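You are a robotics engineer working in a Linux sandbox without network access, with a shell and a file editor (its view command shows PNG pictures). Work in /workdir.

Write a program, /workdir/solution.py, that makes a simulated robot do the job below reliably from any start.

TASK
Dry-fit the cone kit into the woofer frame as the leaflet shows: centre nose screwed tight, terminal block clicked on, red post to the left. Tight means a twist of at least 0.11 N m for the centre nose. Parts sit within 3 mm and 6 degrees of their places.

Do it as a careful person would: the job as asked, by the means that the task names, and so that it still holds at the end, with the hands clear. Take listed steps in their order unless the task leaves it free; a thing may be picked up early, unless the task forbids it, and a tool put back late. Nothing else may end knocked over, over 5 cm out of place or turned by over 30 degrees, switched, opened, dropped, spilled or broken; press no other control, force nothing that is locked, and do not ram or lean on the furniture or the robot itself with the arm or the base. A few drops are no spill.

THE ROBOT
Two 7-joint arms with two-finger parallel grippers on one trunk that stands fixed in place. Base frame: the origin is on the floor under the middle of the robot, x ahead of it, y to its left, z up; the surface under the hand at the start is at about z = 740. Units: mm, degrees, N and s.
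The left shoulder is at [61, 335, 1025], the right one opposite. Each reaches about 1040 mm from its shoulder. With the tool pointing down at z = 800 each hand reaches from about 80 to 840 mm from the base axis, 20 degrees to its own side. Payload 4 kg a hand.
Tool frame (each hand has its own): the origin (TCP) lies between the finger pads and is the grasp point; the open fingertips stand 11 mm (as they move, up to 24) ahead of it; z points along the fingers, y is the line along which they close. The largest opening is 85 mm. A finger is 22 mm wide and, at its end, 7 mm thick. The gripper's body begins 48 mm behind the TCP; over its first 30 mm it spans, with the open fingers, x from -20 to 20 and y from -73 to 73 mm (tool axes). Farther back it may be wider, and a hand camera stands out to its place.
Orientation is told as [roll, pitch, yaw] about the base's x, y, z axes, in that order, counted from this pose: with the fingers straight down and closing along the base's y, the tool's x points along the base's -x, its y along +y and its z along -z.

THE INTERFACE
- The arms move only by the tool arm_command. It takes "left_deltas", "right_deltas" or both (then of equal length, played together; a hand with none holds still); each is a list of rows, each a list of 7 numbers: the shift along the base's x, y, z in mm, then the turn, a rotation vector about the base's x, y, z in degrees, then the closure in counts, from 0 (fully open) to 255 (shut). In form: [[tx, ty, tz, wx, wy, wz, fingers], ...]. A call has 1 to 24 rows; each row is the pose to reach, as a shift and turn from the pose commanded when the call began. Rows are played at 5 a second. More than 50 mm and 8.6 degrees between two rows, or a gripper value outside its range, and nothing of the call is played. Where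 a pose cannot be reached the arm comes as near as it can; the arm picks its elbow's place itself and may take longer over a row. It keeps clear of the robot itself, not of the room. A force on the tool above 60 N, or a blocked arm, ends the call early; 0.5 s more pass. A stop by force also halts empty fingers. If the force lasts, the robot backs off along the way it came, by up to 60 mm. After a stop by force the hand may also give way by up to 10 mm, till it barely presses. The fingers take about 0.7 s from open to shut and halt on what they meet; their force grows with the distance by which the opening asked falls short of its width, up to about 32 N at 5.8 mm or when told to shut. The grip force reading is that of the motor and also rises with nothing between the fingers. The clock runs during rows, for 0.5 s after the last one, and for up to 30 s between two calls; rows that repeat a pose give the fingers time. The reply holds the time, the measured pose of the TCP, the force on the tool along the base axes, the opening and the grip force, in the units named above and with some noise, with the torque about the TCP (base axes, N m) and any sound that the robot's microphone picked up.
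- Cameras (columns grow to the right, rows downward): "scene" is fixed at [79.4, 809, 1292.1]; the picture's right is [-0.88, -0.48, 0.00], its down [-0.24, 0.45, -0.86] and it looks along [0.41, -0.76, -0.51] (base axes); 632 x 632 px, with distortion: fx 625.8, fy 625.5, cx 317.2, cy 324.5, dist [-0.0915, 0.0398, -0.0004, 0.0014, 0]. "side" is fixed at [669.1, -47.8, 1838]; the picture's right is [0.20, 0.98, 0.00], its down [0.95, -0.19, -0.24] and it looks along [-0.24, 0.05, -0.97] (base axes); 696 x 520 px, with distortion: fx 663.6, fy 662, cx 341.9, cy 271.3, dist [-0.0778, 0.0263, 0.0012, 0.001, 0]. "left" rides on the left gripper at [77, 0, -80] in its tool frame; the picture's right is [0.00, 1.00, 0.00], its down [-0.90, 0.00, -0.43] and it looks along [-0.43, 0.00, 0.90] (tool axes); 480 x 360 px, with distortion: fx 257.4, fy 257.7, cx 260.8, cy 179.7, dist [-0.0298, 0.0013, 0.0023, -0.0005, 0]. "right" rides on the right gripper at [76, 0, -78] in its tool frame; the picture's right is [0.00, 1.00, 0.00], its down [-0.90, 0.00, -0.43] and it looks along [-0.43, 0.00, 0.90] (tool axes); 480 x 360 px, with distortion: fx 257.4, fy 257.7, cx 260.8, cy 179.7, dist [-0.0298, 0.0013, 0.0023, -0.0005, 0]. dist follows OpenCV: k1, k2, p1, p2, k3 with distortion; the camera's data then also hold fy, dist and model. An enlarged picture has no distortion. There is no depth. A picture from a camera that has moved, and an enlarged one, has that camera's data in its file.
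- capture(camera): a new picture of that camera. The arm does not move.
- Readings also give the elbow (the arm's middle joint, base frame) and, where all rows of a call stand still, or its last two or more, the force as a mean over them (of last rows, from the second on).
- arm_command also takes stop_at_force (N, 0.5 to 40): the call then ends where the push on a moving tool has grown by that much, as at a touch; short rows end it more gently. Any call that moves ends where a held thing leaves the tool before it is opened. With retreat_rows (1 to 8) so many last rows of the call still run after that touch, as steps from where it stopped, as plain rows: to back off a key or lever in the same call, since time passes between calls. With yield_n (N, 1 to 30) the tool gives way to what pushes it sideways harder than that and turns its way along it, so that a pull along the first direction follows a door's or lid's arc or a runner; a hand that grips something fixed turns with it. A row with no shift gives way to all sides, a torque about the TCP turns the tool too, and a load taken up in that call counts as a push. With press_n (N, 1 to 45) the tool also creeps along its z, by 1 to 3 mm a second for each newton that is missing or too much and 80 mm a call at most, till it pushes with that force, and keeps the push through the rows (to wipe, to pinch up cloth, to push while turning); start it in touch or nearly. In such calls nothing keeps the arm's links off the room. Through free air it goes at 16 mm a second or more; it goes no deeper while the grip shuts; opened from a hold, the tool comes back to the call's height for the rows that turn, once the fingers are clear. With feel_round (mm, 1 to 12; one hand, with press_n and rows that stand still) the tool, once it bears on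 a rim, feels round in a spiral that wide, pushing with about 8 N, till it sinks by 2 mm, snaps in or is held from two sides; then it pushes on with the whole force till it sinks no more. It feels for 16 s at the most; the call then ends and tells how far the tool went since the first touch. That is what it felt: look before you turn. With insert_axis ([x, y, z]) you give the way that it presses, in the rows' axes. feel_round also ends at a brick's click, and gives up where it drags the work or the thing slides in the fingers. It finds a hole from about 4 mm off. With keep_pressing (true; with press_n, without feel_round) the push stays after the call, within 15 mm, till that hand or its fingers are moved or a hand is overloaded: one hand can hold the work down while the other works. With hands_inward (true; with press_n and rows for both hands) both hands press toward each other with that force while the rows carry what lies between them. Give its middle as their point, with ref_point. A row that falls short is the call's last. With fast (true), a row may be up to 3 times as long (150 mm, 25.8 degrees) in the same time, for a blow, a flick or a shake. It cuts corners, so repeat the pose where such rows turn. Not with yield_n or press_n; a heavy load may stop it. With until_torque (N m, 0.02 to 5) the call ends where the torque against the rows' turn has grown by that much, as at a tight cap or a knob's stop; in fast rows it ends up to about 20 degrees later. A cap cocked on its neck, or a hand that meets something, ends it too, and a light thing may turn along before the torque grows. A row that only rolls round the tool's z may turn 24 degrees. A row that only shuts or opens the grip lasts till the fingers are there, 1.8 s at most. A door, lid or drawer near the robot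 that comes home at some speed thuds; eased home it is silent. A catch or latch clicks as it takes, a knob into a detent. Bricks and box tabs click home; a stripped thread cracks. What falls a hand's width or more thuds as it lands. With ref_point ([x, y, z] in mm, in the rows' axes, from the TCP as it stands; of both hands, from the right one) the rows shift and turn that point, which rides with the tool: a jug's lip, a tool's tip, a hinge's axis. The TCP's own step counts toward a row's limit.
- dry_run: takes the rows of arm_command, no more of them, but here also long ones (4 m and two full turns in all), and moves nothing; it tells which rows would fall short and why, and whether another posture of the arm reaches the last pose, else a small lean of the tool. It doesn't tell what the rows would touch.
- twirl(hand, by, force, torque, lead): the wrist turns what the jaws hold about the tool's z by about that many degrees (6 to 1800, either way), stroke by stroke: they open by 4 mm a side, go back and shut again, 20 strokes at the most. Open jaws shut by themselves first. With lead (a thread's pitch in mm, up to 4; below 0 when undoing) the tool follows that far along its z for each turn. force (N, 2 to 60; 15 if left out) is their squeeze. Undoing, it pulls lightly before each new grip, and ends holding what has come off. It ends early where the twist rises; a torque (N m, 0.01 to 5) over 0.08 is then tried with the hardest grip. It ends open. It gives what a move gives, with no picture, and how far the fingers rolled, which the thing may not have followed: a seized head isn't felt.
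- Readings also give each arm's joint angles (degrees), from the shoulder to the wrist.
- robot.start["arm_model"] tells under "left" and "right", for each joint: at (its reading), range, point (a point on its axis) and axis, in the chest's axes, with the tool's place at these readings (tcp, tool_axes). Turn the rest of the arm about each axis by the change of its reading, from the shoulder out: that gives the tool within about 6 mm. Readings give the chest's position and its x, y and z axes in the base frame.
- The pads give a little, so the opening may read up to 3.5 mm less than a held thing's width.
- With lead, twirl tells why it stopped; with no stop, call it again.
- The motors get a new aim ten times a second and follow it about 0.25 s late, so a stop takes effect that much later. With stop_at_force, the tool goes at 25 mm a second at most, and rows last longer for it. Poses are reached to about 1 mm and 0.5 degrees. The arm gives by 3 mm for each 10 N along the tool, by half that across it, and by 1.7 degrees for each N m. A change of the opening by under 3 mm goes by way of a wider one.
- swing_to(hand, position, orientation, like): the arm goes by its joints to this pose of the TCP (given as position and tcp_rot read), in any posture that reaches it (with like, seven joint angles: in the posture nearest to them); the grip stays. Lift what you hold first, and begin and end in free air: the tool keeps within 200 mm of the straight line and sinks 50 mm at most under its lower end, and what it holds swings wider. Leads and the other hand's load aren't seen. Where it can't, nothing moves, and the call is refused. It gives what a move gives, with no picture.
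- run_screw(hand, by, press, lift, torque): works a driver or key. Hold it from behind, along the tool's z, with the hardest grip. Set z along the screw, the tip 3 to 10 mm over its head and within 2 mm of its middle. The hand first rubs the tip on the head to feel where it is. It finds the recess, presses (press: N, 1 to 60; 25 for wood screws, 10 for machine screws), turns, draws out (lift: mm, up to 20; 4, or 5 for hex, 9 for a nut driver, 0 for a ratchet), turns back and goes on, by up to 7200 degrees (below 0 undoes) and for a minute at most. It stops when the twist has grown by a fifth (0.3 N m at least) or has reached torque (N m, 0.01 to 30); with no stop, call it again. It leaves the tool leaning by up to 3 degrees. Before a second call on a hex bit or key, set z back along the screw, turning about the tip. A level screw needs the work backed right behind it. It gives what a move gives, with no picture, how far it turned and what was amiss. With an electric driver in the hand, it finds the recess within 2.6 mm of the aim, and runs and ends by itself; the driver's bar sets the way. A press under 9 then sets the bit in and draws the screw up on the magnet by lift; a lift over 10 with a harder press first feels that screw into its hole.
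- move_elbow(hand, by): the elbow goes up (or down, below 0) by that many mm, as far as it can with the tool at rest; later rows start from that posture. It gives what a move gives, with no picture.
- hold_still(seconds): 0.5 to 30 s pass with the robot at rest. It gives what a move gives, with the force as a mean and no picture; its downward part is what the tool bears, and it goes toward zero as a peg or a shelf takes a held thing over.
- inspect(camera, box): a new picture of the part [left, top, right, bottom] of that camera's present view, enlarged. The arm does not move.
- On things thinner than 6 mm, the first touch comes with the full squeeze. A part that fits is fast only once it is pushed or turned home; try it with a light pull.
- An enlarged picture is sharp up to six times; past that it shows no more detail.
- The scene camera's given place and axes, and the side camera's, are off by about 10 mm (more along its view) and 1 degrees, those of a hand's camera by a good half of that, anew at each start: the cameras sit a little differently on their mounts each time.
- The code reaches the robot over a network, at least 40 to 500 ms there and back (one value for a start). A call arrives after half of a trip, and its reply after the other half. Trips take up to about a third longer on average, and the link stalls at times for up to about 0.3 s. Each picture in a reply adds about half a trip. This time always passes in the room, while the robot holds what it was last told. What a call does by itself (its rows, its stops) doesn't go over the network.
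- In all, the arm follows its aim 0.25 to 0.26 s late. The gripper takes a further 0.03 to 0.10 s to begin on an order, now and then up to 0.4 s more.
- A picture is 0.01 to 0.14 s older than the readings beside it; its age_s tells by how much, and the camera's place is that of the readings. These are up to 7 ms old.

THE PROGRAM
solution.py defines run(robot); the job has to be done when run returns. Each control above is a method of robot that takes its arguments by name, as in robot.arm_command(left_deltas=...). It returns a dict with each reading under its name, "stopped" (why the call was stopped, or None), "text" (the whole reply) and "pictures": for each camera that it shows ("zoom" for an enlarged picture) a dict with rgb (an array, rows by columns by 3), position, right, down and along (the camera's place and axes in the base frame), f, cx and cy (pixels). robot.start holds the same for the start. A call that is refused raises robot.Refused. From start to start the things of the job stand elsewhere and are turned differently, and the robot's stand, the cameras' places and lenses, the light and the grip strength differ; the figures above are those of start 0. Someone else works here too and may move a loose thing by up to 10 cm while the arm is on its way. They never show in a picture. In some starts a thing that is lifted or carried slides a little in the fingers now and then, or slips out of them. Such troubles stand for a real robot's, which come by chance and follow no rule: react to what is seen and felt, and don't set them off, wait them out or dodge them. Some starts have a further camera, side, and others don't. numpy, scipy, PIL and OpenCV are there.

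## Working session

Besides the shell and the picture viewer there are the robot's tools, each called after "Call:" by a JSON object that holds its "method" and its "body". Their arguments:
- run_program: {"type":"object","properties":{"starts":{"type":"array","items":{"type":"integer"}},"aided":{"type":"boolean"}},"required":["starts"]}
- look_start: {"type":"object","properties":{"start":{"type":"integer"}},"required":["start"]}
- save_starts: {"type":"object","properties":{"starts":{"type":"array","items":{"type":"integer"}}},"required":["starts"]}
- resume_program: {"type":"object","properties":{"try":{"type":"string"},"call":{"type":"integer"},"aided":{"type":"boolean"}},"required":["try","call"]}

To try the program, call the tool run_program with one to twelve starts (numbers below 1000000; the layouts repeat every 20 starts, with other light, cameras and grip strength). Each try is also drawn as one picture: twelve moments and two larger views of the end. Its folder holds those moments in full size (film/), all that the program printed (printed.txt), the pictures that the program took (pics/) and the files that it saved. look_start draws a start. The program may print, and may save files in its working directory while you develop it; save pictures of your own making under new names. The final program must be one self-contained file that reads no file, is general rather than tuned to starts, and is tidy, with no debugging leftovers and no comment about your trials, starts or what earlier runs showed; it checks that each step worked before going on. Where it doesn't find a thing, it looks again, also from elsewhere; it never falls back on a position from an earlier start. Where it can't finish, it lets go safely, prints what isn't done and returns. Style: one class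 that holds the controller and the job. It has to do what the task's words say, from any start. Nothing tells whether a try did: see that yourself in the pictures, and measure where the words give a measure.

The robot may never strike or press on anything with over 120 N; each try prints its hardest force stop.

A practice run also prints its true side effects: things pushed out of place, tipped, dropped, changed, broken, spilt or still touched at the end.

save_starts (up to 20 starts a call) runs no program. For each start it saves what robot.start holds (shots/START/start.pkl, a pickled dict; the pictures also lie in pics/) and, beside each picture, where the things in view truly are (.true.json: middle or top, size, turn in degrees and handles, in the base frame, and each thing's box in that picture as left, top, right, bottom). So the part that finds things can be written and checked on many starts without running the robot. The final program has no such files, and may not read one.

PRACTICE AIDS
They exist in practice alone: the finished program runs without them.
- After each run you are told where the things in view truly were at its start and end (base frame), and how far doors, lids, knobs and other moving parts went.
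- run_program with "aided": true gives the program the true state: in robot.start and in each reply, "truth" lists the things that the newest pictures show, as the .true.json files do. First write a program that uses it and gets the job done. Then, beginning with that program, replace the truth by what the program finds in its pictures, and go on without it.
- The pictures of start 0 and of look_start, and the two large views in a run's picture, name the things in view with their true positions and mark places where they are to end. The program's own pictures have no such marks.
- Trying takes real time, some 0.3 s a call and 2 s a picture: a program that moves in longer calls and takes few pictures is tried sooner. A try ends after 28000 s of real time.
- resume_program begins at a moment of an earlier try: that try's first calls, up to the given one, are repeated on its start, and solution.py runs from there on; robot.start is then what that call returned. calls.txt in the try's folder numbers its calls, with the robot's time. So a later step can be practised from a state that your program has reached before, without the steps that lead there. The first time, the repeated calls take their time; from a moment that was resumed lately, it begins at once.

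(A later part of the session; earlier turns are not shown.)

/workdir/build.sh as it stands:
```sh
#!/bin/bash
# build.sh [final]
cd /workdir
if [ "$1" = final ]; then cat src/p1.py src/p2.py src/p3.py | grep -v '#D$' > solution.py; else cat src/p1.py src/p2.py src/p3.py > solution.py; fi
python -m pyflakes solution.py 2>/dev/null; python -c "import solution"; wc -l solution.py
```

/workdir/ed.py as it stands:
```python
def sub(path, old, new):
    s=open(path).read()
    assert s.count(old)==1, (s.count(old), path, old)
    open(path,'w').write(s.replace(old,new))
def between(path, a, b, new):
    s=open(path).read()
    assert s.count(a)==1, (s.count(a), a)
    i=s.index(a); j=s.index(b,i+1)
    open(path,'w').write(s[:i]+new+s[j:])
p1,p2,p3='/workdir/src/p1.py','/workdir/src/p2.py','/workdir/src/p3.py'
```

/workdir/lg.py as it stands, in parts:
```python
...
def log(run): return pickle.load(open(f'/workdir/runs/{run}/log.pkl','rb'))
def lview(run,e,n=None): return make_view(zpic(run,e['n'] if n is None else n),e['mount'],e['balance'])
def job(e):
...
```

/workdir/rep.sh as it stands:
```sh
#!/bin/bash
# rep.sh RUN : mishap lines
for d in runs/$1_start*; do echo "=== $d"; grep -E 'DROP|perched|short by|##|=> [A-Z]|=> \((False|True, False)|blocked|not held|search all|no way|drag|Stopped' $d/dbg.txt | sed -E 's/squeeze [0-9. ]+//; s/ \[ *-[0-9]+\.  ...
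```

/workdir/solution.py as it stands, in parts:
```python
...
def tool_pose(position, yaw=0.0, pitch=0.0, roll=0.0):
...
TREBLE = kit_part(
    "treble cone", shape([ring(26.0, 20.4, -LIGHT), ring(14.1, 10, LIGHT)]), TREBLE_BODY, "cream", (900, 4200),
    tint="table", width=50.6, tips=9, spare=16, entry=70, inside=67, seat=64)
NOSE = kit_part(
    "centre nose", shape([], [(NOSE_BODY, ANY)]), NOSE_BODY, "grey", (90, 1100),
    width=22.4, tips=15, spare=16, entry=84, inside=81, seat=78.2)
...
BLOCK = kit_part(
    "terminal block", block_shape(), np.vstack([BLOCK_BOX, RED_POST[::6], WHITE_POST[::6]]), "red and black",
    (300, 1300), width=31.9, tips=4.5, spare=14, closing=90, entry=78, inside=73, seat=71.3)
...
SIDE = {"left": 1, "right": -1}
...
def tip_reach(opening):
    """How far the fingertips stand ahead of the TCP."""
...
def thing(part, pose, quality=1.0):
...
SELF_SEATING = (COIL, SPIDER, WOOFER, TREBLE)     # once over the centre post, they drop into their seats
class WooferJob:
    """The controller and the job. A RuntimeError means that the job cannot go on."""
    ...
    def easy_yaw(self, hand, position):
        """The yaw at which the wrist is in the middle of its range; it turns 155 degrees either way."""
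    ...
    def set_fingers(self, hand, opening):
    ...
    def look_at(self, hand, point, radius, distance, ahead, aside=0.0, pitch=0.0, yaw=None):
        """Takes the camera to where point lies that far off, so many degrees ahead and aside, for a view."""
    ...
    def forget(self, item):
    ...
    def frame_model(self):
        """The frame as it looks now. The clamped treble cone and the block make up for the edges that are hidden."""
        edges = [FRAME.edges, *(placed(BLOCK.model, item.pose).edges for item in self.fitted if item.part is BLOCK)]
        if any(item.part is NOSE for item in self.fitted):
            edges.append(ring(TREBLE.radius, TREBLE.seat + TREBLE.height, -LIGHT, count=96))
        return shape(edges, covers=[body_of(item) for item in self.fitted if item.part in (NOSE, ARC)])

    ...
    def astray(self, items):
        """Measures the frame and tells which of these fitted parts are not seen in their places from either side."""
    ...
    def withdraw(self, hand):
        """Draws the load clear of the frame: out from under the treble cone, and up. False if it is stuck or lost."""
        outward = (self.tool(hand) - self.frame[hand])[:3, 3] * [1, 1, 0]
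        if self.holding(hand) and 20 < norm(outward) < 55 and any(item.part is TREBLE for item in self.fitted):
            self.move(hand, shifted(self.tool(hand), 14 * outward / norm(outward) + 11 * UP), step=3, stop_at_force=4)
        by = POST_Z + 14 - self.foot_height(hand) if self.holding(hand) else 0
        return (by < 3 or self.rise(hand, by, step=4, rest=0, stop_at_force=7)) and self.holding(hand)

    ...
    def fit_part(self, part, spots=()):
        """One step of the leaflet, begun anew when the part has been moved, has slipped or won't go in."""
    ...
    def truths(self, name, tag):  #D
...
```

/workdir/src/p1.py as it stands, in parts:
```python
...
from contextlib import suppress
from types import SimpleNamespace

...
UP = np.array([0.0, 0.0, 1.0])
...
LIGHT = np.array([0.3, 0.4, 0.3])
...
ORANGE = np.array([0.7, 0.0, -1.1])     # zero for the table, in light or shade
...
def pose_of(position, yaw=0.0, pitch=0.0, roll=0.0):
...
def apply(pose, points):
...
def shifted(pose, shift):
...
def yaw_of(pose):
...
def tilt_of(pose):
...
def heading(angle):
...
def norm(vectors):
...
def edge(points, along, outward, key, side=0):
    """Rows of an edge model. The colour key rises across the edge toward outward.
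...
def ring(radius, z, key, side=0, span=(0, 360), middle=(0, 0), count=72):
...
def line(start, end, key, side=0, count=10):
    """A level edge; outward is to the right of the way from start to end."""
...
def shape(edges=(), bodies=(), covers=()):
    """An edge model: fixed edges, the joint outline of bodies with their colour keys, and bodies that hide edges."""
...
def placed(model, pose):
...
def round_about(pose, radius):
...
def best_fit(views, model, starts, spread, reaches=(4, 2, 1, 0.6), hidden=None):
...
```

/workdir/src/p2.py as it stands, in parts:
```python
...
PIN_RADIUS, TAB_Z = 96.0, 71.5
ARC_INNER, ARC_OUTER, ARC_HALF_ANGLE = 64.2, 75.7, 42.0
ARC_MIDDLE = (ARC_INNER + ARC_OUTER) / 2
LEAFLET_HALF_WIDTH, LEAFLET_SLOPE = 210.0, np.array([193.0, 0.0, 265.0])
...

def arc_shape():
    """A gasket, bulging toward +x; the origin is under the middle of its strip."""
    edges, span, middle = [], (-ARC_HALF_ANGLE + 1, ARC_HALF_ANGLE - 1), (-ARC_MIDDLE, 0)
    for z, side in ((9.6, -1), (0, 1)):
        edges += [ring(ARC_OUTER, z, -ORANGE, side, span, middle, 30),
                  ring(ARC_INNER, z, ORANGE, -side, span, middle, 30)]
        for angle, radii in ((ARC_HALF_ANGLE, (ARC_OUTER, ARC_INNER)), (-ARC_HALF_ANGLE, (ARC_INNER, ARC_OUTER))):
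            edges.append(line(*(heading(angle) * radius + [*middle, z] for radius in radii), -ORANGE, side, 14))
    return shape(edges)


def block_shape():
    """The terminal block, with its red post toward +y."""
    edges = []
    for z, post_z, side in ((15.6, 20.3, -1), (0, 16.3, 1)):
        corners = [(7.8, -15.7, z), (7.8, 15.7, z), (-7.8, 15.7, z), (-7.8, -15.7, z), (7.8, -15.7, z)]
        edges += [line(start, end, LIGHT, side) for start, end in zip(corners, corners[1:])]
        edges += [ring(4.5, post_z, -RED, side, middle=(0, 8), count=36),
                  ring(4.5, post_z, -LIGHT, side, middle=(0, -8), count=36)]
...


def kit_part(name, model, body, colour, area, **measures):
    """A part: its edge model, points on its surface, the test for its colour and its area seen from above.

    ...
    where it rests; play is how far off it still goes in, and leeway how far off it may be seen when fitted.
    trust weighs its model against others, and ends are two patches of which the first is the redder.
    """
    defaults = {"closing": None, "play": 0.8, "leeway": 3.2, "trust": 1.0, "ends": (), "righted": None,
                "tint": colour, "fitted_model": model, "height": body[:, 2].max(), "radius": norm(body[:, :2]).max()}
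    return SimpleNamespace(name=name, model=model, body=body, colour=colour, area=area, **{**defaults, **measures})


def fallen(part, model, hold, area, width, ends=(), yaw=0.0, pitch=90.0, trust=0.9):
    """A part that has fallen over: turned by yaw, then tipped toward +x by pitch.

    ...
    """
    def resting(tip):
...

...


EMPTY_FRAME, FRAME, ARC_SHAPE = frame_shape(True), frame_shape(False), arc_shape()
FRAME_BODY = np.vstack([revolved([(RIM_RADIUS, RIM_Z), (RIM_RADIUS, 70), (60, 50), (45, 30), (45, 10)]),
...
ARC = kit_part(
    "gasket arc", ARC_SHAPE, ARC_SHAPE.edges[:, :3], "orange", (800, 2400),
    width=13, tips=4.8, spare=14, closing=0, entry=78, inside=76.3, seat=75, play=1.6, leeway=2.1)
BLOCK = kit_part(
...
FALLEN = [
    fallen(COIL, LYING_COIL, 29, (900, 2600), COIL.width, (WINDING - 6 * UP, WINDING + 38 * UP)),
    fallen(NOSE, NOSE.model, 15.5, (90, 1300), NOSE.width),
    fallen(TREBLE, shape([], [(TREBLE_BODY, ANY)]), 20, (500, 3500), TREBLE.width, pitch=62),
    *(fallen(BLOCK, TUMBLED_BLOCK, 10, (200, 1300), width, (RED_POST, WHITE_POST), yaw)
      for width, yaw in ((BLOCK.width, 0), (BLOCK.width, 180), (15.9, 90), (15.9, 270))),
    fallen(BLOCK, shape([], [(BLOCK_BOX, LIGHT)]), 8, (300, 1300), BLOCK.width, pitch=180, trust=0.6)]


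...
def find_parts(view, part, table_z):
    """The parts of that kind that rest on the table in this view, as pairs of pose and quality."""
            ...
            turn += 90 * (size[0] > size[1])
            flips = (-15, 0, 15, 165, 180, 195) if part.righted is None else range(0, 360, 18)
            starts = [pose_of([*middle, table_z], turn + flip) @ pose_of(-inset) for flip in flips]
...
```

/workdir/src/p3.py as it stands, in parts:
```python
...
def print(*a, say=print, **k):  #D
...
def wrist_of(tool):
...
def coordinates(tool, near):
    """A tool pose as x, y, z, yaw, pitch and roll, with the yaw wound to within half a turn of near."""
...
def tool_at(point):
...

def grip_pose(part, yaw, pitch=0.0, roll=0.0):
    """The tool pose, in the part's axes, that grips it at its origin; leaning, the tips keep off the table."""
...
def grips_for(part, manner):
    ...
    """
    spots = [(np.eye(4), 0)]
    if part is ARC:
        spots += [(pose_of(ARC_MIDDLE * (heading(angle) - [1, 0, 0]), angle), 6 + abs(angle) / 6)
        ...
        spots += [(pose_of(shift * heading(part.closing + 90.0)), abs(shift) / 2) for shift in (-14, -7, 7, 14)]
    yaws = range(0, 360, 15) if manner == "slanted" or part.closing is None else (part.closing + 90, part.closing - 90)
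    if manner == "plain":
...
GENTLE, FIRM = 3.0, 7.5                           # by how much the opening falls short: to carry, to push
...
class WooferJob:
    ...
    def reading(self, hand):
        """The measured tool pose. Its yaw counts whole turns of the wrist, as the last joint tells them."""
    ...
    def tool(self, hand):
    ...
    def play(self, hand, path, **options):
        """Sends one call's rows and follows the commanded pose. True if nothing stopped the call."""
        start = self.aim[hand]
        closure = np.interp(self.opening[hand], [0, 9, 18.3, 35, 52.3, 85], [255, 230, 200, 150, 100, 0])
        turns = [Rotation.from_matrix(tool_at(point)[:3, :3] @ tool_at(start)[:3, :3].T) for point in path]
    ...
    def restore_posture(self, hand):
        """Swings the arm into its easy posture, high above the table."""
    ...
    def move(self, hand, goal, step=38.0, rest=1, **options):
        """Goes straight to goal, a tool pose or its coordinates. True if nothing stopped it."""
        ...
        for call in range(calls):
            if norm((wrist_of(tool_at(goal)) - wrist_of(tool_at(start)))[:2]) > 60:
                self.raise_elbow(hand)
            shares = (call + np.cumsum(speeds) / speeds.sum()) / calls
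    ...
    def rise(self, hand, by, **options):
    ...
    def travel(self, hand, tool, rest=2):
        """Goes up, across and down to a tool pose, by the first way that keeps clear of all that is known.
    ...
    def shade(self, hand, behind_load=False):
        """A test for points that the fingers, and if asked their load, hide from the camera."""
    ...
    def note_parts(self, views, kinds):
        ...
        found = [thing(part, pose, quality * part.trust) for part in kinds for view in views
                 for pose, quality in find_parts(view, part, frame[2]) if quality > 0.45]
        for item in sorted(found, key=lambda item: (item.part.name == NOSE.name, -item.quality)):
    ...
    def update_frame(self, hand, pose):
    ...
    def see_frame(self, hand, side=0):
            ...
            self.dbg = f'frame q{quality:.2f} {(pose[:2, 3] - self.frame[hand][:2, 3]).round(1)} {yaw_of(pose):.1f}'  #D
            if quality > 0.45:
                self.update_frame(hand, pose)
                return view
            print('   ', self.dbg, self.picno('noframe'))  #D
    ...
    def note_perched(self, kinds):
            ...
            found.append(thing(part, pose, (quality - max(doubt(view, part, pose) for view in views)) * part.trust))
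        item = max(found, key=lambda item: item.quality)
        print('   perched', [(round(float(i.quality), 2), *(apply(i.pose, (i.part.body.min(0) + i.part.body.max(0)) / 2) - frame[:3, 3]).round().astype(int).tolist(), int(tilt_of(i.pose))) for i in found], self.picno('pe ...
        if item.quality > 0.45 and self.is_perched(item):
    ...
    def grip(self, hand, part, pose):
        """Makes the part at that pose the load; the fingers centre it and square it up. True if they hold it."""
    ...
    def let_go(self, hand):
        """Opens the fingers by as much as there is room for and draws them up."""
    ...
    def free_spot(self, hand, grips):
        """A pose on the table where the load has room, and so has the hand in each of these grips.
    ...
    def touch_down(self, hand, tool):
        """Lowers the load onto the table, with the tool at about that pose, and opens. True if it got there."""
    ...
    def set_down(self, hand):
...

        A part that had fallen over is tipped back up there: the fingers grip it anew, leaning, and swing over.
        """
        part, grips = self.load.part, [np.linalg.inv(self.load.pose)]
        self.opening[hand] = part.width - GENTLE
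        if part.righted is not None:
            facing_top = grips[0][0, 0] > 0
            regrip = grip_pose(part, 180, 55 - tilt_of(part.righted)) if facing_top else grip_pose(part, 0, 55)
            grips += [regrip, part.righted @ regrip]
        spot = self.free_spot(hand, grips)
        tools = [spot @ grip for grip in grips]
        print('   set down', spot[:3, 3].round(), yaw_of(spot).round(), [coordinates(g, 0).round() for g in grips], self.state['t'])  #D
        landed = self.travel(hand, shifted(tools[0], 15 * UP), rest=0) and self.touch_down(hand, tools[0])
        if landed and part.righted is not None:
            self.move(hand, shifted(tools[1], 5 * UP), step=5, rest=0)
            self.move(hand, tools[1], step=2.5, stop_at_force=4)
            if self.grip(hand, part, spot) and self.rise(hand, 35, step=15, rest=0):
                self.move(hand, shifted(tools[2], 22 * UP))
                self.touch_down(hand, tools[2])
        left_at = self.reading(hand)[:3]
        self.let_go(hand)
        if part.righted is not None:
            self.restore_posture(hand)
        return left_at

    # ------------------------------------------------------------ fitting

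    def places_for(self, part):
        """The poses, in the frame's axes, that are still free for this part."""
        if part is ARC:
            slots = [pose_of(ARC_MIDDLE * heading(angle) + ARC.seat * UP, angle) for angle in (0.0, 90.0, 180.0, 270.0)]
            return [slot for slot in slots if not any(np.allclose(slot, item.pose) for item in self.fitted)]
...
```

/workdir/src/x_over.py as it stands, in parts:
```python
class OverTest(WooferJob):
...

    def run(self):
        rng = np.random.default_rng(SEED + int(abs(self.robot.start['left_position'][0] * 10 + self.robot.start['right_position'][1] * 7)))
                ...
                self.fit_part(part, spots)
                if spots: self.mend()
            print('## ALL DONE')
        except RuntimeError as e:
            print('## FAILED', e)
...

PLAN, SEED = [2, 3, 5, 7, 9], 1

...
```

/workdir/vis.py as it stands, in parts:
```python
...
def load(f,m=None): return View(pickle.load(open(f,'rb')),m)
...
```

```bash
cd /workdir && python - <<'EOF'
from ed import *
# ---- arcs on edge
sub(p2,'''ARC_INNER, ARC_OUTER, ARC_HALF_ANGLE = 64.2, 75.7, 42.0
''','''ARC_INNER, ARC_OUTER, ARC_HALF_ANGLE, ARC_HEIGHT = 64.2, 75.7, 42.0, 9.6
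''')
between(p2,"def arc_shape():","def block_shape():",'''def on_arc(angle, radius=ARC_MIDDLE, z=0.0):
    """A point of a gasket. It bulges toward +x, and its origin is under the middle of its strip."""
    return heading(angle) * radius + [-ARC_MIDDLE, 0, z]


def arc_shape():
    edges, span, middle = [], (-ARC_HALF_ANGLE + 1, ARC_HALF_ANGLE - 1), (-ARC_MIDDLE, 0)
    for z, side in ((ARC_HEIGHT, -1), (0, 1)):
        edges += [ring(ARC_OUTER, z, -ORANGE, side, span, middle, 30),
                  ring(ARC_INNER, z, ORANGE, -side, span, middle, 30)]
        for angle, radii in ((ARC_HALF_ANGLE, (ARC_OUTER, ARC_INNER)), (-ARC_HALF_ANGLE, (ARC_INNER, ARC_OUTER))):
            edges.append(line(*(on_arc(angle, radius, z) for radius in radii), -ORANGE, side, 14))
    return shape(edges)


def edgewise_arc_shape(upper, lower):
    """A gasket as it shows when it stands on edge, with the radii of its upper and lower side."""
    angles, across = np.linspace(-ARC_HALF_ANGLE + 1, ARC_HALF_ANGLE - 1, 30), np.linspace(1, ARC_HEIGHT - 1, 12)
    flanks = [edge(on_arc(angles, radius, z), heading(angles + 90), outward, -ORANGE, side)
              for radius, side in ((upper, -1), (lower, 1)) for z, outward in ((0, -UP), (ARC_HEIGHT, UP))]
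    ends = [edge(on_arc(end * ARC_HALF_ANGLE, ARC_OUTER) + across[:, None] * UP, UP, [0, end, 0], -ORANGE)
            for end in (1, -1)]
    return shape(flanks + ends)


''')
sub(p2,'''    trust weighs its model against others, and ends are two patches of which the first is the redder.
    """
    defaults = {"closing": None, "play": 0.8, "leeway": 3.2, "trust": 1.0, "ends": (), "righted": None,
''','''    holds are further places to grip it at. trust weighs its model against others, and ends are two patches
    of which the first is the redder.
    """
    defaults = {"closing": None, "play": 0.8, "leeway": 3.2, "holds": (), "trust": 1.0, "ends": (), "righted": None,
''')
between(p2,"def fallen(","EMPTY_FRAME, FRAME,",'''def resting(part, hold, yaw, pitch):
    """The pose of a part on the table when turned by yaw and tipped toward +x, with the point hold over the origin."""
    turned = pose_of([0, 0, 0], pitch=pitch) @ pose_of([0, 0, -hold], yaw)
    return shifted(turned, -apply(turned, part.body)[:, 2].min() * UP)


def fallen(part, model, hold, area, width, ends=(), yaw=0.0, pitch=90.0, trust=0.9):
    """A part that has fallen over. Its origin is under the point hold mm from its foot.

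    righted is its pose when tipped back about that point, far enough for it to settle on its next face.
    """
    rest = resting(part, hold, yaw, pitch)
    return kit_part(part.name, placed(model, rest), apply(rest, part.body), part.colour, area, width=width, tips=3,
                    spare=16, closing=90, trust=trust, tint=part.tint, ends=[apply(rest, end) for end in ends],
                    holds=[pose_of([shift, 0, 0]) for shift in (-14, -7, 7, 14)],
                    righted=resting(part, hold, yaw, max(pitch - 77, 0)) @ np.linalg.inv(rest))


def edgewise_arc(pitch, upper, lower):
    """A gasket that stands on edge. righted holds it at a lean from which it falls flat."""
    rest = resting(ARC, ARC_HEIGHT / 2, 0, pitch)
    holds = [pose_of(apply(rest, on_arc(angle, z=ARC_HEIGHT / 2)) - 5 * UP) for angle in (-34.0, -20.0, 20.0, 34.0)]
    return kit_part(ARC.name, placed(edgewise_arc_shape(upper, lower), rest), apply(rest, ARC.body), ARC.colour,
                    (600, 2400), width=ARC_HEIGHT + 0.6, tips=3, spare=14, closing=0, trust=0.95, holds=holds,
                    righted=pose_of(13 * UP, pitch=33))


''')
sub(p2,'''    width=13, tips=4.8, spare=14, closing=0, entry=78''','''    holds=[pose_of(on_arc(angle), angle) for angle in (-24.0, -12.0, 12.0, 24.0)],
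    width=13, tips=4.8, spare=14, closing=0, entry=78''')
sub(p2,'''pitch=180, trust=0.6)]
''','''pitch=180, trust=0.6),
    edgewise_arc(90, ARC_INNER, ARC_OUTER), edgewise_arc(-90, ARC_OUTER, ARC_INNER)]
''')
between(p3,'''    spots = [(np.eye(4), 0)]
    if part is ARC:''','''    yaws = range(0, 360, 15) if manner''','''    holds = part.holds if manner == "perched" or part.name == ARC.name else ()
    spots = [(np.eye(4), 0), *((hold, 6 + norm(hold[:2, 3]) / 7) for hold in holds)]
''')
# ---- moving
sub(p3,'''            if norm((wrist_of(tool_at(goal)) - wrist_of(tool_at(start)))[:2]) > 60:
''','''            if norm((wrist_of(tool_at(goal)) - wrist_of(tool_at(start)))[:2]) > 60 or way[2] < -60 and call == 0:
''')
sub(p3,'''        start = self.aim[hand]
        closure = ''','''        start, path = self.aim[hand], list(accumulate(path, next_row, initial=self.aim[hand]))[1:]
        closure = ''')
sub(p3,'''def grip_pose(part''','''def next_row(before, point):
    """The coordinates nearest to point whose turn from those before is within what one row allows."""
    turn = point[3:] - before[3:]
    return np.append(point[:3], point[3:] - turn * max(0, 1 - 8.5 / max(abs(turn).sum(), 1)))


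def grip_pose(part''')
sub(p1,"from types import","from itertools import accumulate\nfrom types import")
# ---- seeing
sub(p3,'''            if quality > 0.45:
                self.update_frame(hand, pose)
                return view''','''            if quality > 0.45 - 0.03 * attempt:
                self.update_frame(hand, pose)
                return view''')
sub(p3,"for pose, quality in find_parts(view, part, frame[2]) if quality > 0.45]","for pose, quality in find_parts(view, part, frame[2]) if quality > 0.45 + 0.08 * is_fallen(part)]")
sub(p2,'''EMPTY_FRAME, FRAME,''','''def is_fallen(part):
    return part.righted is not None


EMPTY_FRAME, FRAME,''')
sub(p2,"flips = (-15, 0, 15, 165, 180, 195) if part.righted is None else range(0, 360, 18)","flips = range(0, 360, 18) if is_fallen(part) else (-15, 0, 15, 165, 180, 195)")
sub(p3,"        item = max(found, key=lambda item: item.quality)\n","        item = max(found, key=lambda item: item.quality - 0.002 * tilt_of(item.pose))\n")
between(p3,'''        A part that had fallen over is tipped back up there''','''    # ------------------------------------------------------------ fitting''','''        A part that had fallen over is tipped back up there: the fingers grip it anew, leaning, and swing over.
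        A gasket on edge is let go at a lean.
        """
        part, grips = self.load.part, [np.linalg.inv(self.load.pose)]
        self.opening[hand] = part.width - GENTLE
        if is_fallen(part) and part.name == ARC.name:
            grips = [part.righted @ grips[0]]
        elif is_fallen(part):
            facing_top = grips[0][0, 0] > 0
            regrip = grip_pose(part, 180, 55 - tilt_of(part.righted)) if facing_top else grip_pose(part, 0, 55)
            grips += [regrip, part.righted @ regrip]
        spot = self.free_spot(hand, grips)
        tools = [spot @ grip for grip in grips]
        print('   set down', spot[:3, 3].round(), yaw_of(spot).round(), [coordinates(g, 0).round() for g in grips], self.state['t'])  #D
        landed = self.travel(hand, shifted(tools[0], 15 * UP), rest=0) and self.touch_down(hand, tools[0])
        if landed and len(tools) > 1:
            self.move(hand, shifted(tools[1], 5 * UP), step=5, rest=0)
            self.move(hand, tools[1], step=2.5, stop_at_force=4)
            if self.grip(hand, part, spot) and self.rise(hand, 35, step=15, rest=0):
                self.move(hand, shifted(tools[2], 22 * UP))
                self.touch_down(hand, tools[2])
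        left_at = self.reading(hand)[:3]
        if not self.load:
            self.move(hand, self.tool(hand) @ pose_of([0, 0, -30]), step=8, rest=0)
        self.let_go(hand)
        if len(tools) > 1:
            self.restore_posture(hand)
        return left_at

''')
EOF
./build.sh; cat > t_m.py <<'EOF'
from lg import *
import builtins
kinds=[ARC,*FALLEN[-2:]]
for k in kinds[1:]: builtins.print(k.body.min(0),k.body.max(0),[h[:3,3].round() for h in k.holds])
for run,n in (('032_start1',57),('032_start1',105),('032_start1',108),('032_start1',109),('032_start1',55),('032_start7',65)):
    e=min(log(run),key=lambda e:abs(e['n']-n)); v=lview(run,e,n)
    builtins.print(run,n,[[(p[:2,3].round().tolist(),round(float(q),2)) for p,q in find_parts(v,k,740)] for k in kinds])
EOF
python t_m.py; OMP_NUM_THREADS=1 python t_per.py gasket
```

```text
1648 solution.py
[ -4.8  -49.88   0.  ] [ 4.8  49.88 27.11] [array([ -0., -39.,  13.]), array([ -0., -24.,   5.]), array([-0., 24.,  5.]), array([-0., 39., 13.])]
[ -4.8  -49.88   0.  ] [ 4.8  49.88 27.11] [array([ -0., -39.,   4.]), array([ -0., -24.,  12.]), array([-0., 24., 12.]), array([-0., 39.,  4.])]
032_start1 57 [[([614.0, 98.0], 0.33)], [([611.0, 102.0], 0.85)], [([612.0, 98.0], 0.35)]]
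032_start1 105 [[([614.0, 92.0], 0.23)], [([611.0, 102.0], 0.86)], [([612.0, 98.0], 0.32)]]
032_start1 108 [[([615.0, 98.0], 0.26)], [([611.0, 102.0], 0.86)], [([612.0, 98.0], 0.35)]]
032_start1 109 [[], [], []]
032_start1 55 [[], [], []]
032_start7 65 [[], [], []]
032_start0 56 gasket [(0.88, -24, 55, 87, 6), (0.68, -24, 54, 84, 87), (0.51, -23, 59, 89, 71)] truth [(-24, 55, 85, 6)] 7.0s
032_start0 71 gasket [(0.55, 22, -17, 81, 21), (0.43, 23, -16, 69, 63), (0.47, 24, -18, 79, 54)] truth [(-60, 0, 80, 0), (23, -16, 77, 13), (1, 61, 80, 0)] 6.8s
032_start1 59 gasket [(0.45, 87, 45, 57, 59), (0.28, 94, 60, 37, 53), (0.26, 85, 33, 52, 37)] truth [] 7.1s
032_start1 109 gasket [(-0.56, 0, 58, 81, 3), (0.41, -74, 18, 78, 26), (0.83, -78, 19, 83, 12)] truth [(-62, 0, 80, 0), (-79, 18, 82, 91), (61, 0, 80, 0)] 6.8s
032_start15 65 gasket [(0.8, 54, -16, 84, 2), (0.67, 53, -15, 87, 84), (0.49, 55, -17, 81, 57)] truth [(54, -16, 83, 1)] 7.1s
032_start15 80 gasket [(0.62, -25, -6, 65, 62), (0.72, -24, -6, 74, 29), (0.5, -25, -6, 65, 16)] truth [(63, 0, 80, 0), (-23, -6, 74, 64), (0, -62, 80, 0)] 6.8s
032_start15 89 gasket [(0.51, -23, -5, 59, 61), (0.7, -22, -7, 72, 28), (0.49, -21, -6, 80, 14)] truth [(2, 60, 80, 0), (62, -1, 80, 0), (-21, -7, 74, 66), (1, -63, 80, 0)] 6.8s
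032_start7 66 gasket [(0.9, 18, 37, 89, 14), (0.22, -8, 73, 55, 30), (0.29, -5, 36, 69, 48)] truth [(17, 38, 88, 9), (1, 100, 5, 0), (2, 61, 80, 0), (62, 0, 80, 0)] 6.9s
032_start7 104 gasket [(-0.62, -63, -2, 72, 3), (0.67, 15, 16, 72, 19), (0.44, 15, 17, 80, 35)] truth [(13, 16, 72, 108), (-2, 61, 80, 1), (61, 2, 80, 0)] 6.2s
```

```bash
cd /workdir && tail -3 runs/032_start0/calls.txt | cut -c1-200; cat src/res0.py src/r1.py; cat > src/x_press.py <<'EOF'


def run(robot):
    j = WooferJob(robot)
    fr = pose_of([480, 60, 740])
    j.frame = {h: fr for h in SIDE}
    j.hand = hand = min(SIDE, key=lambda h: norm(j.reading(h)[:2] - fr[:2, 3]))
    j.fitted = [thing(p, pose_of([0, 0, z])) for p, z in ((TREBLE, 64), (NOSE, 72))]
    def tr():
        r = robot.capture(camera=hand)
        print('## ', [(t['name'], t['centre'], t['tilt']) for t in r['truth'] if t['name'][:3] in ('tre', 'cen', 'woo', 'voi')])
    j.look_at(hand, fr[:3, 3] + 80 * UP, 60, 200, 55)
    tr()
    for turn in (0, 60, 120):
        j.opening[hand] = 42
        tool = tool_pose(apply(fr, (TREBLE.seat + TREBLE.height + tip_reach(42)) * UP), j.easy_yaw(hand, fr[:3, 3]) + turn - 60)
        j.travel(hand, shifted(tool, 9 * UP))
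        j.move(hand, shifted(tool, -3 * UP), step=1.2, stop_at_force=3)
        print('## ', j.reading(hand) - coordinates(tool, j.aim[hand][3]), j.state[hand + '_contact_force'])
        j.let_go(hand)
        tr()
    j.look_at(hand, fr[:3, 3] + 80 * UP, 60, 200, 55)
EOF
cat src/x_press.py >> solution.py
```

```text
494 1076.7 s arm_command
495 1080.2 s arm_command
496 1083.5 s arm_command
THINGS=[{'name': 'voice coil', 'centre': [595.0, -3.0, 769.0], 'yaw': 69.0}, {'name': 'spider ring', 'centre': [417.0, 442.0, 746.0], 'yaw': -2.0}, {'name': 'woofer cone', 'centre': [387.0, 259.0, 755.0], 'yaw': -1.0}, {'name': 'treble cone', 'centre': [548.0, -85.0, 750.0], 'yaw': 114.0}, {'name': 'gasket arc', 'centre': [414.0, -143.0, 745.0], 'yaw': -142.0}, {'name': 'gasket arc', 'centre': [470.0, -402.0, 745.0], 'yaw': 118.0}, {'name': 'gasket arc', 'centre': [543.0, -230.0, 745.0], 'yaw': 81.0}, {'name': 'gasket arc', 'centre': [359.0, -275.0, 745.0], 'yaw': 64.0}, {'name': 'centre nose', 'centre': [660.0, -270.0, 760.0], 'yaw': 178.0}, {'name': 'terminal block', 'centre': [642.0, -324.0, 750.0], 'yaw': -57.0}, {'name': 'woofer frame', 'centre': [466.0, 60.0, 782.0], 'yaw': -90.0}, {'name': 'leaflet', 'centre': [799.0, 97.0, 873.0], 'yaw': -95.0}]
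def resumed(robot):
    j = Job(robot)
    j.resume({'right':[4.54, 2.214, -15.078, 0.139, 0.181, 0.144],'left':[-0.721, 6.154, -2.139, 0.109, 0.089, -0.825]},{'right':([479.3, 59.04, 738.9],-0.03),'left':([480.46, 61.15, 739.52],-0.04)},{'left':[1.176, 1.186, 1.143],'right':[1.575, 1.509, 1.362]})
    return j
def run(robot):
    j = Job(robot)
    for hand in SIDE:
        print(hand, j.aim[hand].round(0))
        j.move(hand,[500,SIDE[hand]*330,1110],SIDE[hand]*90,rest=2); j.say(hand)
    for hand in SIDE:
        for y in (330,100):
            j.move(hand,[500,SIDE[hand]*y,1110],rest=2); j.say(hand)
            for box in ([10,0,290,250],[220,0,480,250]):
                p=robot.inspect(camera=hand,box=box)['pictures']['zoom']; print(p['rgb'].shape,p['f'],p['cx'],p['cy'])
        j.move(hand,[500,SIDE[hand]*330,1110])
    print(robot.start['arm_model']['right'])
```

Call:
{"method": "resume_program", "body": {"try": "032_start0", "call": 495, "aided": true}}

```text
start 0: the program crashed; ended at 1079 s after 0 calls; force stops 0; side effects: wf terminal is still touched; picture: runs/033_start0/film.png
truly, at the start (base frame, mm): voice coil middle [595.0, -3.0, 769.0], turned 69.0 degrees; spider ring middle [417.0, 442.0, 746.0], turned -2.0 degrees; woofer cone middle [387.0, 259.0, 755.0], turned -1.0 degrees; treble cone middle [548.0, -85.0, 750.0], turned 114.0 degrees; gasket arc middle [414.0, -143.0, 745.0], turned -142.0 degrees; gasket arc middle [470.0, -402.0, 745.0], turned 118.0 degrees; gasket arc middle [543.0, -230.0, 745.0], turned 81.0 degrees; gasket arc middle [359.0, -275.0, 745.0], turned 64.0 degrees; centre nose middle [660.0, -270.0, 760.0], turned 178.0 degrees; terminal block middle [642.0, -324.0, 750.0], turned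 -57.0 degrees; woofer frame middle [466.0, 60.0, 782.0], turned -90.0 degrees; leaflet middle [799.0, 97.0, 873.0], turned -95.0 degrees
truly, at the end (base frame, mm): voice coil middle [481.0, 60.0, 781.0], turned 65.0 degrees; spider ring middle [482.0, 59.0, 782.0], turned -6.0 degrees; woofer cone middle [388.0, 284.0, 755.0], turned -5.0 degrees; treble cone middle [551.0, -85.0, 750.0], turned 115.0 degrees; gasket arc middle [415.0, -145.0, 745.0], turned -142.0 degrees; gasket arc middle [466.0, 96.0, 809.0], turned 75.0 degrees; gasket arc middle [543.0, -229.0, 745.0], turned 81.0 degrees; gasket arc middle [482.0, 119.0, 828.0], turned 1.0 degrees; centre nose middle [481.0, 60.0, 833.0], turned -180.0 degrees; terminal block middle [66.0, -100.0, 148.0], turned -23.0 degrees; woofer frame middle [467.0, 61.0, 782.0], turned -93.0 degrees; bezel ring middle [360.0, 620.0, 755.0], turned -90.0 degrees; round grille middle [460.0, 620.0, 744.0], turned -90.0 degrees; torn driver middle [560.0, 620.0, 754.0], turned -90.0 degrees; leaflet middle [799.0, 97.0, 873.0], turned -95.0 degrees
Traceback (most recent call last):
  File "solution.py", line 1652, in run
    j = WooferJob(robot)
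  File "solution.py", line 763, in __init__
    self.camera_seat = {hand: np.linalg.inv(self.tool(hand)) @ self.view_of(hand, start["pictures"][hand]).given
                                                                                  ~~~~~~~~~~~~~~~~~^^^^^^
KeyError: 'left'
```

```bash
cd /workdir && ./build.sh && grep -n "def mend" -A12 src/p3.py && grep -n "def sits_in" -A20 src/p3.py | cut -c1-170 && cat > t_m.py <<'EOF'
from lg import *
import builtins, lg
lg.print=lambda *a,**k:None
# how does the treble cone check look with the nose on?
for run in ['032_start0','032_start1','032_start7','032_start15','029_start300','029_start301','029_start302','029_start303','029_start304','029_start305']:
    out=[]
    for e in log(run):
        if e['tag']=='check' and any(n=='centre nose' for n,_ in e['fitted']):
            j=job(e); v=lview(run,e); start=e['frame']@pose_of([0,0,TREBLE.seat])
            pose,q=best_fit([v],shape([ring(26.0,20.4,-LIGHT)]),round_about(start,2),[2,2,0,0,0,0],(2,1,.6),j.shade(e['hand']))
            out.append(f"{e['n']}:{q:.2f}/{norm((pose-start)[:2,3]):.1f}")
    builtins.print(run,' '.join(dict.fromkeys(out)))
EOF
python t_m.py
```

```text
1648 solution.py
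940:    def mend(self):
941-        """Checks the fitted parts that show and lie loose in their places, and fits anew those that are astray."""
942-        showing = [item for item in self.fitted if item.part in (ARC, BLOCK)]
943-        for item in self.astray(showing or [item for item in self.fitted[-1:] if item.part is not NOSE]):
944-            print('## mend', item.part.name)  #D
945-            self.forget(item)
946-            self.fit_part(item.part, [self.frame[self.hand][:3, 3]])
947-
948-    def fit_part(self, part, spots=()):
949-        """One step of the leaflet, begun anew when the part has been moved, has slipped or won't go in."""
950-        disturbed = False
951-        for _ in range(14):
952-            self.search(part, spots)
531:    def sits_in(self, view, item):
532-        """Whether a view of the frame shows the part in its place."""
533-        part, start = item.part, self.frame[self.hand] @ item.pose
534-        pose, quality = best_fit([view], part.fitted_model, round_about(start, 2),
535-                                 [2, 2, 0, 0, 0, 0 if part.closing is None else 2], (2, 1, 0.6), self.shade(self.hand))
536-        o = np.linalg.inv(start) @ pose; print(f'   check {part.name[:6]} q{quality:.2f}', o[:2, 3].round(1), round(yaw_of(o), 1), has_colour(view, part, pose), self.
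537-        return quality > 0.4 and norm((pose - start)[:2, 3]) < part.leeway and has_colour(view, part, pose)
538-
539-    def astray(self, items):
540-        """Measures the frame and tells which of these fitted parts are not seen in their places from either side."""
541-        for side in (0, 1):
542-            view = self.see_frame(self.hand, side)
543-            items = [item for item in items if not self.sits_in(view, item)]
544-            if not items:
545-                break
546-        return items
547-
548-    def note_perched(self, kinds):
549-        """Adds a part of these kinds to the loose ones if it has come to rest on the frame."""
550-        views = [self.see_frame(self.hand, 0)]
551-        self.picno('perched0')  #D
032_start0 52:0.99/0.4 62:1.00/0.5 63:1.00/0.5 67:0.97/1.0 77:0.10/3.6 81:0.65/3.9 82:0.65/3.9 86:0.57/4.0
032_start1 55:1.00/0.2 100:1.00/0.3 101:1.00/0.3 105:1.00/0.3
032_start7 51:1.00/0.1 57:1.00/0.2 58:1.00/0.2 62:1.00/0.1
032_start15 61:1.00/0.5 71:1.00/0.3 72:1.00/0.3 76:1.00/0.2 84:1.00/0.3 85:1.00/0.3
029_start300 37:1.00/0.6 41:1.00/1.0 47:1.00/1.2 51:0.85/0.9 63:0.99/0.7 67:0.93/0.8 68:0.92/0.9
029_start301 37:1.00/0.6 41:1.00/0.7 45:1.00/0.7 49:1.00/0.6 53:1.00/0.4 57:1.00/0.7 58:1.00/0.7
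029_start302 37:0.99/0.3 41:0.94/0.5 45:0.94/0.4 49:1.00/0.2 53:1.00/0.2 57:0.85/0.5 58:0.99/0.5
029_start303 39:1.00/0.2 43:1.00/0.2 47:1.00/0.2 51:1.00/0.1 55:1.00/0.2 59:1.00/0.7 60:1.00/0.7
029_start304 41:1.00/0.1 45:1.00/0.2 49:1.00/0.1 53:1.00/0.0 57:1.00/0.0 61:1.00/0.1 62:1.00/0.1
029_start305 37:1.00/0.3 41:1.00/0.1 45:1.00/0.2 51:1.00/0.1 55:1.00/0.2 59:1.00/0.2 60:1.00/0.2
```

```bash
cd /workdir && python - <<'EOF'
from ed import *
sub(p2,'''    tint="table", width=50.6, tips=9, spare=16, entry=70, inside=67, seat=64)''','''    fitted_model=shape([ring(26.0, 20.4, -LIGHT)]), tint="table",
    width=50.6, tips=9, spare=16, entry=70, inside=67, seat=64, leeway=2.4)''')
between(p3,"    def mend(self):","    def fit_part(",'''    def has_fitted(self, part):
        return any(item.part is part for item in self.fitted)

    def press_treble(self, hand):
        """Presses all round on the rim of the treble cone, which has been knocked askew under the nose."""
        opening = 2 * TREBLE.radius - 10
        middle = apply(self.frame[hand], (TREBLE.seat + TREBLE.height + tip_reach(opening)) * UP)
        for turn in (-60, 0, 60):
            tool, self.opening[hand] = tool_pose(middle, self.easy_yaw(hand, middle) + turn), opening
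            if self.travel(hand, shifted(tool, 12 * UP), rest=0):
                self.move(hand, shifted(tool, -2 * UP), step=1.5, stop_at_force=3)
            print('   pressed', (self.reading(hand)[:3] - middle).round(1), self.state[hand + '_contact_force'], bool(self.state['stopped']))  #D
            self.let_go(hand)

    def mend(self):
        """Checks the fitted parts that show, and puts right those that have been knocked out of their places."""
        uppermost = [item for item in self.fitted if item.part in SELF_SEATING][-1:]
        for item in self.astray(uppermost + [item for item in self.fitted if item.part in (ARC, BLOCK)]):
            print('## mend', item.part.name)  #D
            if item.part is TREBLE and self.has_fitted(NOSE):
                self.press_treble(self.hand)
            else:
                self.forget(item)
                self.fit_part(item.part, [self.frame[self.hand][:3, 3]])

''')
sub(p3,"        if any(item.part is NOSE for item in self.fitted):","        if self.has_fitted(NOSE):")
sub(p3,"20 < norm(outward) < 55 and any(item.part is TREBLE for item in self.fitted):","20 < norm(outward) < 55 and self.has_fitted(TREBLE):")
sub(p3,"The clamped treble cone and","The treble cone and")
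sub('src/x_over.py',"PLAN, SEED = [2, 3, 5, 7, 9], 1","PLAN, SEED = [5, 7, 9], 2")
sub('src/x_over.py',"                if spots: self.mend()\n","""                if spots: self.mend()
                if part is NOSE: self.cock(rng)
""")
sub('src/x_over.py',"    def run(self):",'''    def cock(self, rng):
        hand = self.hand
        middle = apply(self.frame[hand], (TREBLE.seat + 15 + tip_reach(50)) * UP)
        tool, self.opening[hand] = tool_pose(middle, self.easy_yaw(hand, middle) + rng.uniform(-90, 90)), 64
        self.travel(hand, tool)
        self.set_fingers(hand, 46)
        self.move(hand, shifted(tool @ pose_of([0, 0, 18]) @ pose_of([0, 0, 0], pitch=9) @ pose_of([0, 0, -18]), 4 * UP), step=1, stop_at_force=4)
        self.set_fingers(hand, 62)
        self.let_go(hand)
        self.truths(TREBLE.name, 'COCKED')
        self.mend()
        self.truths(TREBLE.name, 'MENDED')

    def run(self):''')
EOF
./build.sh && cat src/x_over.py >> solution.py; sed -i "s/|Stopped'/|Stopped|pressed|STOP.*blocked'/" rep.sh
```

```text
1666 solution.py
```

Call:
{"method": "run_program", "body": {"starts": [2,4,8,11], "aided": true}}

```text
start 2: the program ran to its end; ended at 1622 s after 710 calls; force stops 0; side effects: none; picture: runs/034_start2/film.png
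truly, at the start (base frame, mm): voice coil middle [402.0, 173.0, 769.0], turned 53.0 degrees; spider ring middle [420.0, 269.0, 746.0], turned -99.0 degrees; woofer cone middle [613.0, 302.0, 755.0], turned -43.0 degrees; treble cone middle [549.0, -131.0, 750.0], turned -160.0 degrees; gasket arc middle [418.0, -334.0, 745.0], turned 95.0 degrees; gasket arc middle [672.0, -322.0, 745.0], turned -169.0 degrees; gasket arc middle [415.0, 19.0, 745.0], turned 83.0 degrees; gasket arc middle [465.0, -185.0, 745.0], turned -76.0 degrees; centre nose middle [731.0, -136.0, 760.0], turned -140.0 degrees; terminal block middle [677.0, -113.0, 750.0], turned 132.0 degrees; woofer frame middle [566.0, 60.0, 782.0], turned -90.0 degrees; leaflet middle [834.0, 122.0, 873.0], turned -92.0 degrees
truly, at the end (base frame, mm): voice coil middle [580.0, 61.0, 781.0], turned 58.0 degrees; spider ring middle [580.0, 60.0, 782.0], turned -97.0 degrees; woofer cone middle [581.0, 61.0, 803.0], turned -43.0 degrees; treble cone middle [581.0, 59.0, 814.0], turned -158.0 degrees; gasket arc middle [518.0, 61.0, 820.0], turned 91.0 degrees; gasket arc middle [565.0, 71.0, 812.0], turned -132.0 degrees; gasket arc middle [580.0, 121.0, 820.0], turned 0.0 degrees; gasket arc middle [641.0, 61.0, 820.0], turned -90.0 degrees; centre nose middle [580.0, 60.0, 833.0], turned -133.0 degrees; terminal block middle [677.0, -113.0, 750.0], turned 132.0 degrees; bezel ring middle [460.0, 620.0, 755.0], turned -90.0 degrees; round grille middle [560.0, 620.0, 744.0], turned -90.0 degrees; torn driver middle [660.0, 620.0, 754.0], turned -90.0 degrees; driver middle [540.0, 720.0, 754.0], turned -90.0 degrees
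## mend gasket arc
## FAILED the gasket arc could not be fitted

start 4: the program ran to its end; ended at 1125 s after 476 calls; force stops 0; side effects: none; picture: runs/034_start4/film.png
truly, at the start (base frame, mm): voice coil middle [379.0, 235.0, 769.0], turned 60.0 degrees; spider ring middle [277.0, 303.0, 746.0], turned -95.0 degrees; woofer cone middle [515.0, 346.0, 755.0], turned -94.0 degrees; treble cone middle [562.0, 4.0, 750.0], turned -35.0 degrees; gasket arc middle [300.0, -147.0, 745.0], turned 76.0 degrees; gasket arc middle [381.0, -444.0, 745.0], turned -157.0 degrees; gasket arc middle [406.0, -340.0, 745.0], turned 86.0 degrees; gasket arc middle [394.0, -197.0, 745.0], turned -35.0 degrees; centre nose middle [544.0, -210.0, 760.0], turned -97.0 degrees; terminal block middle [591.0, -265.0, 750.0], turned -97.0 degrees; woofer frame middle [416.0, 10.0, 782.0], turned -90.0 degrees; leaflet middle [730.0, -62.0, 873.0], turned -89.0 degrees
truly, at the end (base frame, mm): voice coil middle [430.0, 11.0, 781.0], turned 59.0 degrees; spider ring middle [430.0, 10.0, 782.0], turned -95.0 degrees; woofer cone middle [429.0, 11.0, 803.0], turned -95.0 degrees; treble cone middle [430.0, 11.0, 814.0], turned -33.0 degrees; gasket arc middle [492.0, 10.0, 820.0], turned -91.0 degrees; gasket arc middle [429.0, -51.0, 820.0], turned -179.0 degrees; gasket arc middle [369.0, 10.0, 820.0], turned 90.0 degrees; gasket arc middle [430.0, 73.0, 820.0], turned 0.0 degrees; centre nose middle [430.0, 10.0, 833.0], turned -92.0 degrees; terminal block middle [134.0, 113.0, 54.0], turned 130.0 degrees; round grille middle [410.0, 570.0, 744.0], turned -90.0 degrees; bezel ring middle [310.0, 570.0, 755.0], turned -90.0 degrees; torn driver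 middle [510.0, 570.0, 754.0], turned -90.0 degrees
## FAILED the terminal block was not found

start 8: the program ran to its end; ended at 1330 s after 569 calls; force stops 0; side effects: none; picture: runs/034_start8/film.png
truly, at the start (base frame, mm): voice coil middle [549.0, 216.0, 769.0], turned -137.0 degrees; spider ring middle [311.0, 337.0, 746.0], turned 2.0 degrees; woofer cone middle [475.0, 370.0, 755.0], turned -158.0 degrees; treble cone middle [577.0, -20.0, 750.0], turned 116.0 degrees; gasket arc middle [277.0, 121.0, 745.0], turned -107.0 degrees; gasket arc middle [413.0, -399.0, 745.0], turned -79.0 degrees; gasket arc middle [471.0, -85.0, 745.0], turned 160.0 degrees; gasket arc middle [314.0, -120.0, 745.0], turned 70.0 degrees; centre nose middle [527.0, -217.0, 760.0], turned -19.0 degrees; terminal block middle [393.0, -238.0, 750.0], turned 86.0 degrees; woofer frame middle [416.0, 60.0, 782.0], turned -90.0 degrees; leaflet middle [759.0, 13.0, 873.0], turned -93.0 degrees; torn driver middle [510.0, 620.0, 754.0], turned -90.0 degrees; round grille middle [410.0, 620.0, 744.0], turned -90.0 degrees; bezel ring middle [310.0, 620.0, 755.0], turned -90.0 degrees
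truly, at the end (base frame, mm): voice coil middle [429.0, 60.0, 781.0], turned -126.0 degrees; spider ring middle [430.0, 60.0, 782.0], turned 2.0 degrees; woofer cone middle [430.0, 60.0, 803.0], turned -160.0 degrees; treble cone middle [430.0, 58.0, 817.0], turned 139.0 degrees; gasket arc middle [430.0, 122.0, 820.0], turned 0.0 degrees; gasket arc middle [491.0, 59.0, 820.0], turned -91.0 degrees; gasket arc middle [430.0, -1.0, 820.0], turned 179.0 degrees; gasket arc middle [369.0, 60.0, 820.0], turned -91.0 degrees; centre nose middle [430.0, 60.0, 833.0], turned -34.0 degrees; terminal block middle [334.0, 60.0, 822.0], turned -91.0 degrees; round grille middle [410.0, 620.0, 744.0], turned -90.0 degrees; bezel ring middle [310.0, 620.0, 755.0], turned -90.0 degrees; torn driver middle [510.0, 620.0, 754.0], turned -90.0 degrees; driver middle [390.0, 720.0, 754.0], turned -90.0 degrees; woofer frame middle [417.0, 60.0, 782.0], turned -90.0 degrees
## ALL DONE

start 11: the program ran to its end; ended at 544 s after 172 calls; force stops 0; side effects: none; picture: runs/034_start11/film.png
truly, at the start (base frame, mm): voice coil middle [412.0, 182.0, 769.0], turned -105.0 degrees; spider ring middle [339.0, 481.0, 746.0], turned 157.0 degrees; woofer cone middle [542.0, 311.0, 755.0], turned 62.0 degrees; treble cone middle [598.0, -122.0, 750.0], turned 82.0 degrees; gasket arc middle [312.0, 226.0, 745.0], turned 113.0 degrees; gasket arc middle [304.0, -159.0, 745.0], turned -89.0 degrees; gasket arc middle [477.0, -245.0, 745.0], turned -52.0 degrees; gasket arc middle [454.0, -135.0, 745.0], turned 144.0 degrees; centre nose middle [527.0, -54.0, 760.0], turned -27.0 degrees; terminal block middle [552.0, -188.0, 750.0], turned 23.0 degrees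; woofer frame middle [466.0, 60.0, 782.0], turned -90.0 degrees; torn driver middle [560.0, 620.0, 754.0], turned -90.0 degrees; round grille middle [460.0, 620.0, 744.0], turned -90.0 degrees; leaflet middle [795.0, 120.0, 873.0], turned -93.0 degrees; bezel ring middle [360.0, 620.0, 755.0], turned -90.0 degrees
truly, at the end (base frame, mm): voice coil middle [481.0, 61.0, 781.0], turned -106.0 degrees; spider ring middle [481.0, 60.0, 782.0], turned 157.0 degrees; woofer cone middle [480.0, 60.0, 803.0], turned 61.0 degrees; treble cone middle [481.0, 60.0, 814.0], turned 82.0 degrees; gasket arc middle [312.0, 226.0, 745.0], turned 113.0 degrees; gasket arc middle [304.0, -159.0, 745.0], turned -89.0 degrees; gasket arc middle [477.0, -245.0, 745.0], turned -52.0 degrees; gasket arc middle [454.0, -135.0, 745.0], turned 144.0 degrees; centre nose middle [481.0, 61.0, 833.0], turned -45.0 degrees; terminal block middle [552.0, -188.0, 750.0], turned 23.0 degrees; bezel ring middle [360.0, 620.0, 755.0], turned -90.0 degrees; round grille middle [460.0, 620.0, 744.0], turned -90.0 degrees; torn driver middle [560.0, 620.0, 754.0], turned -90.0 degrees; driver middle [440.0, 720.0, 754.0], turned -90.0 degrees; woofer frame middle [467.0, 61.0, 782.0], turned -91.0 degrees
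## FAILED the centre nose does not get tight
```

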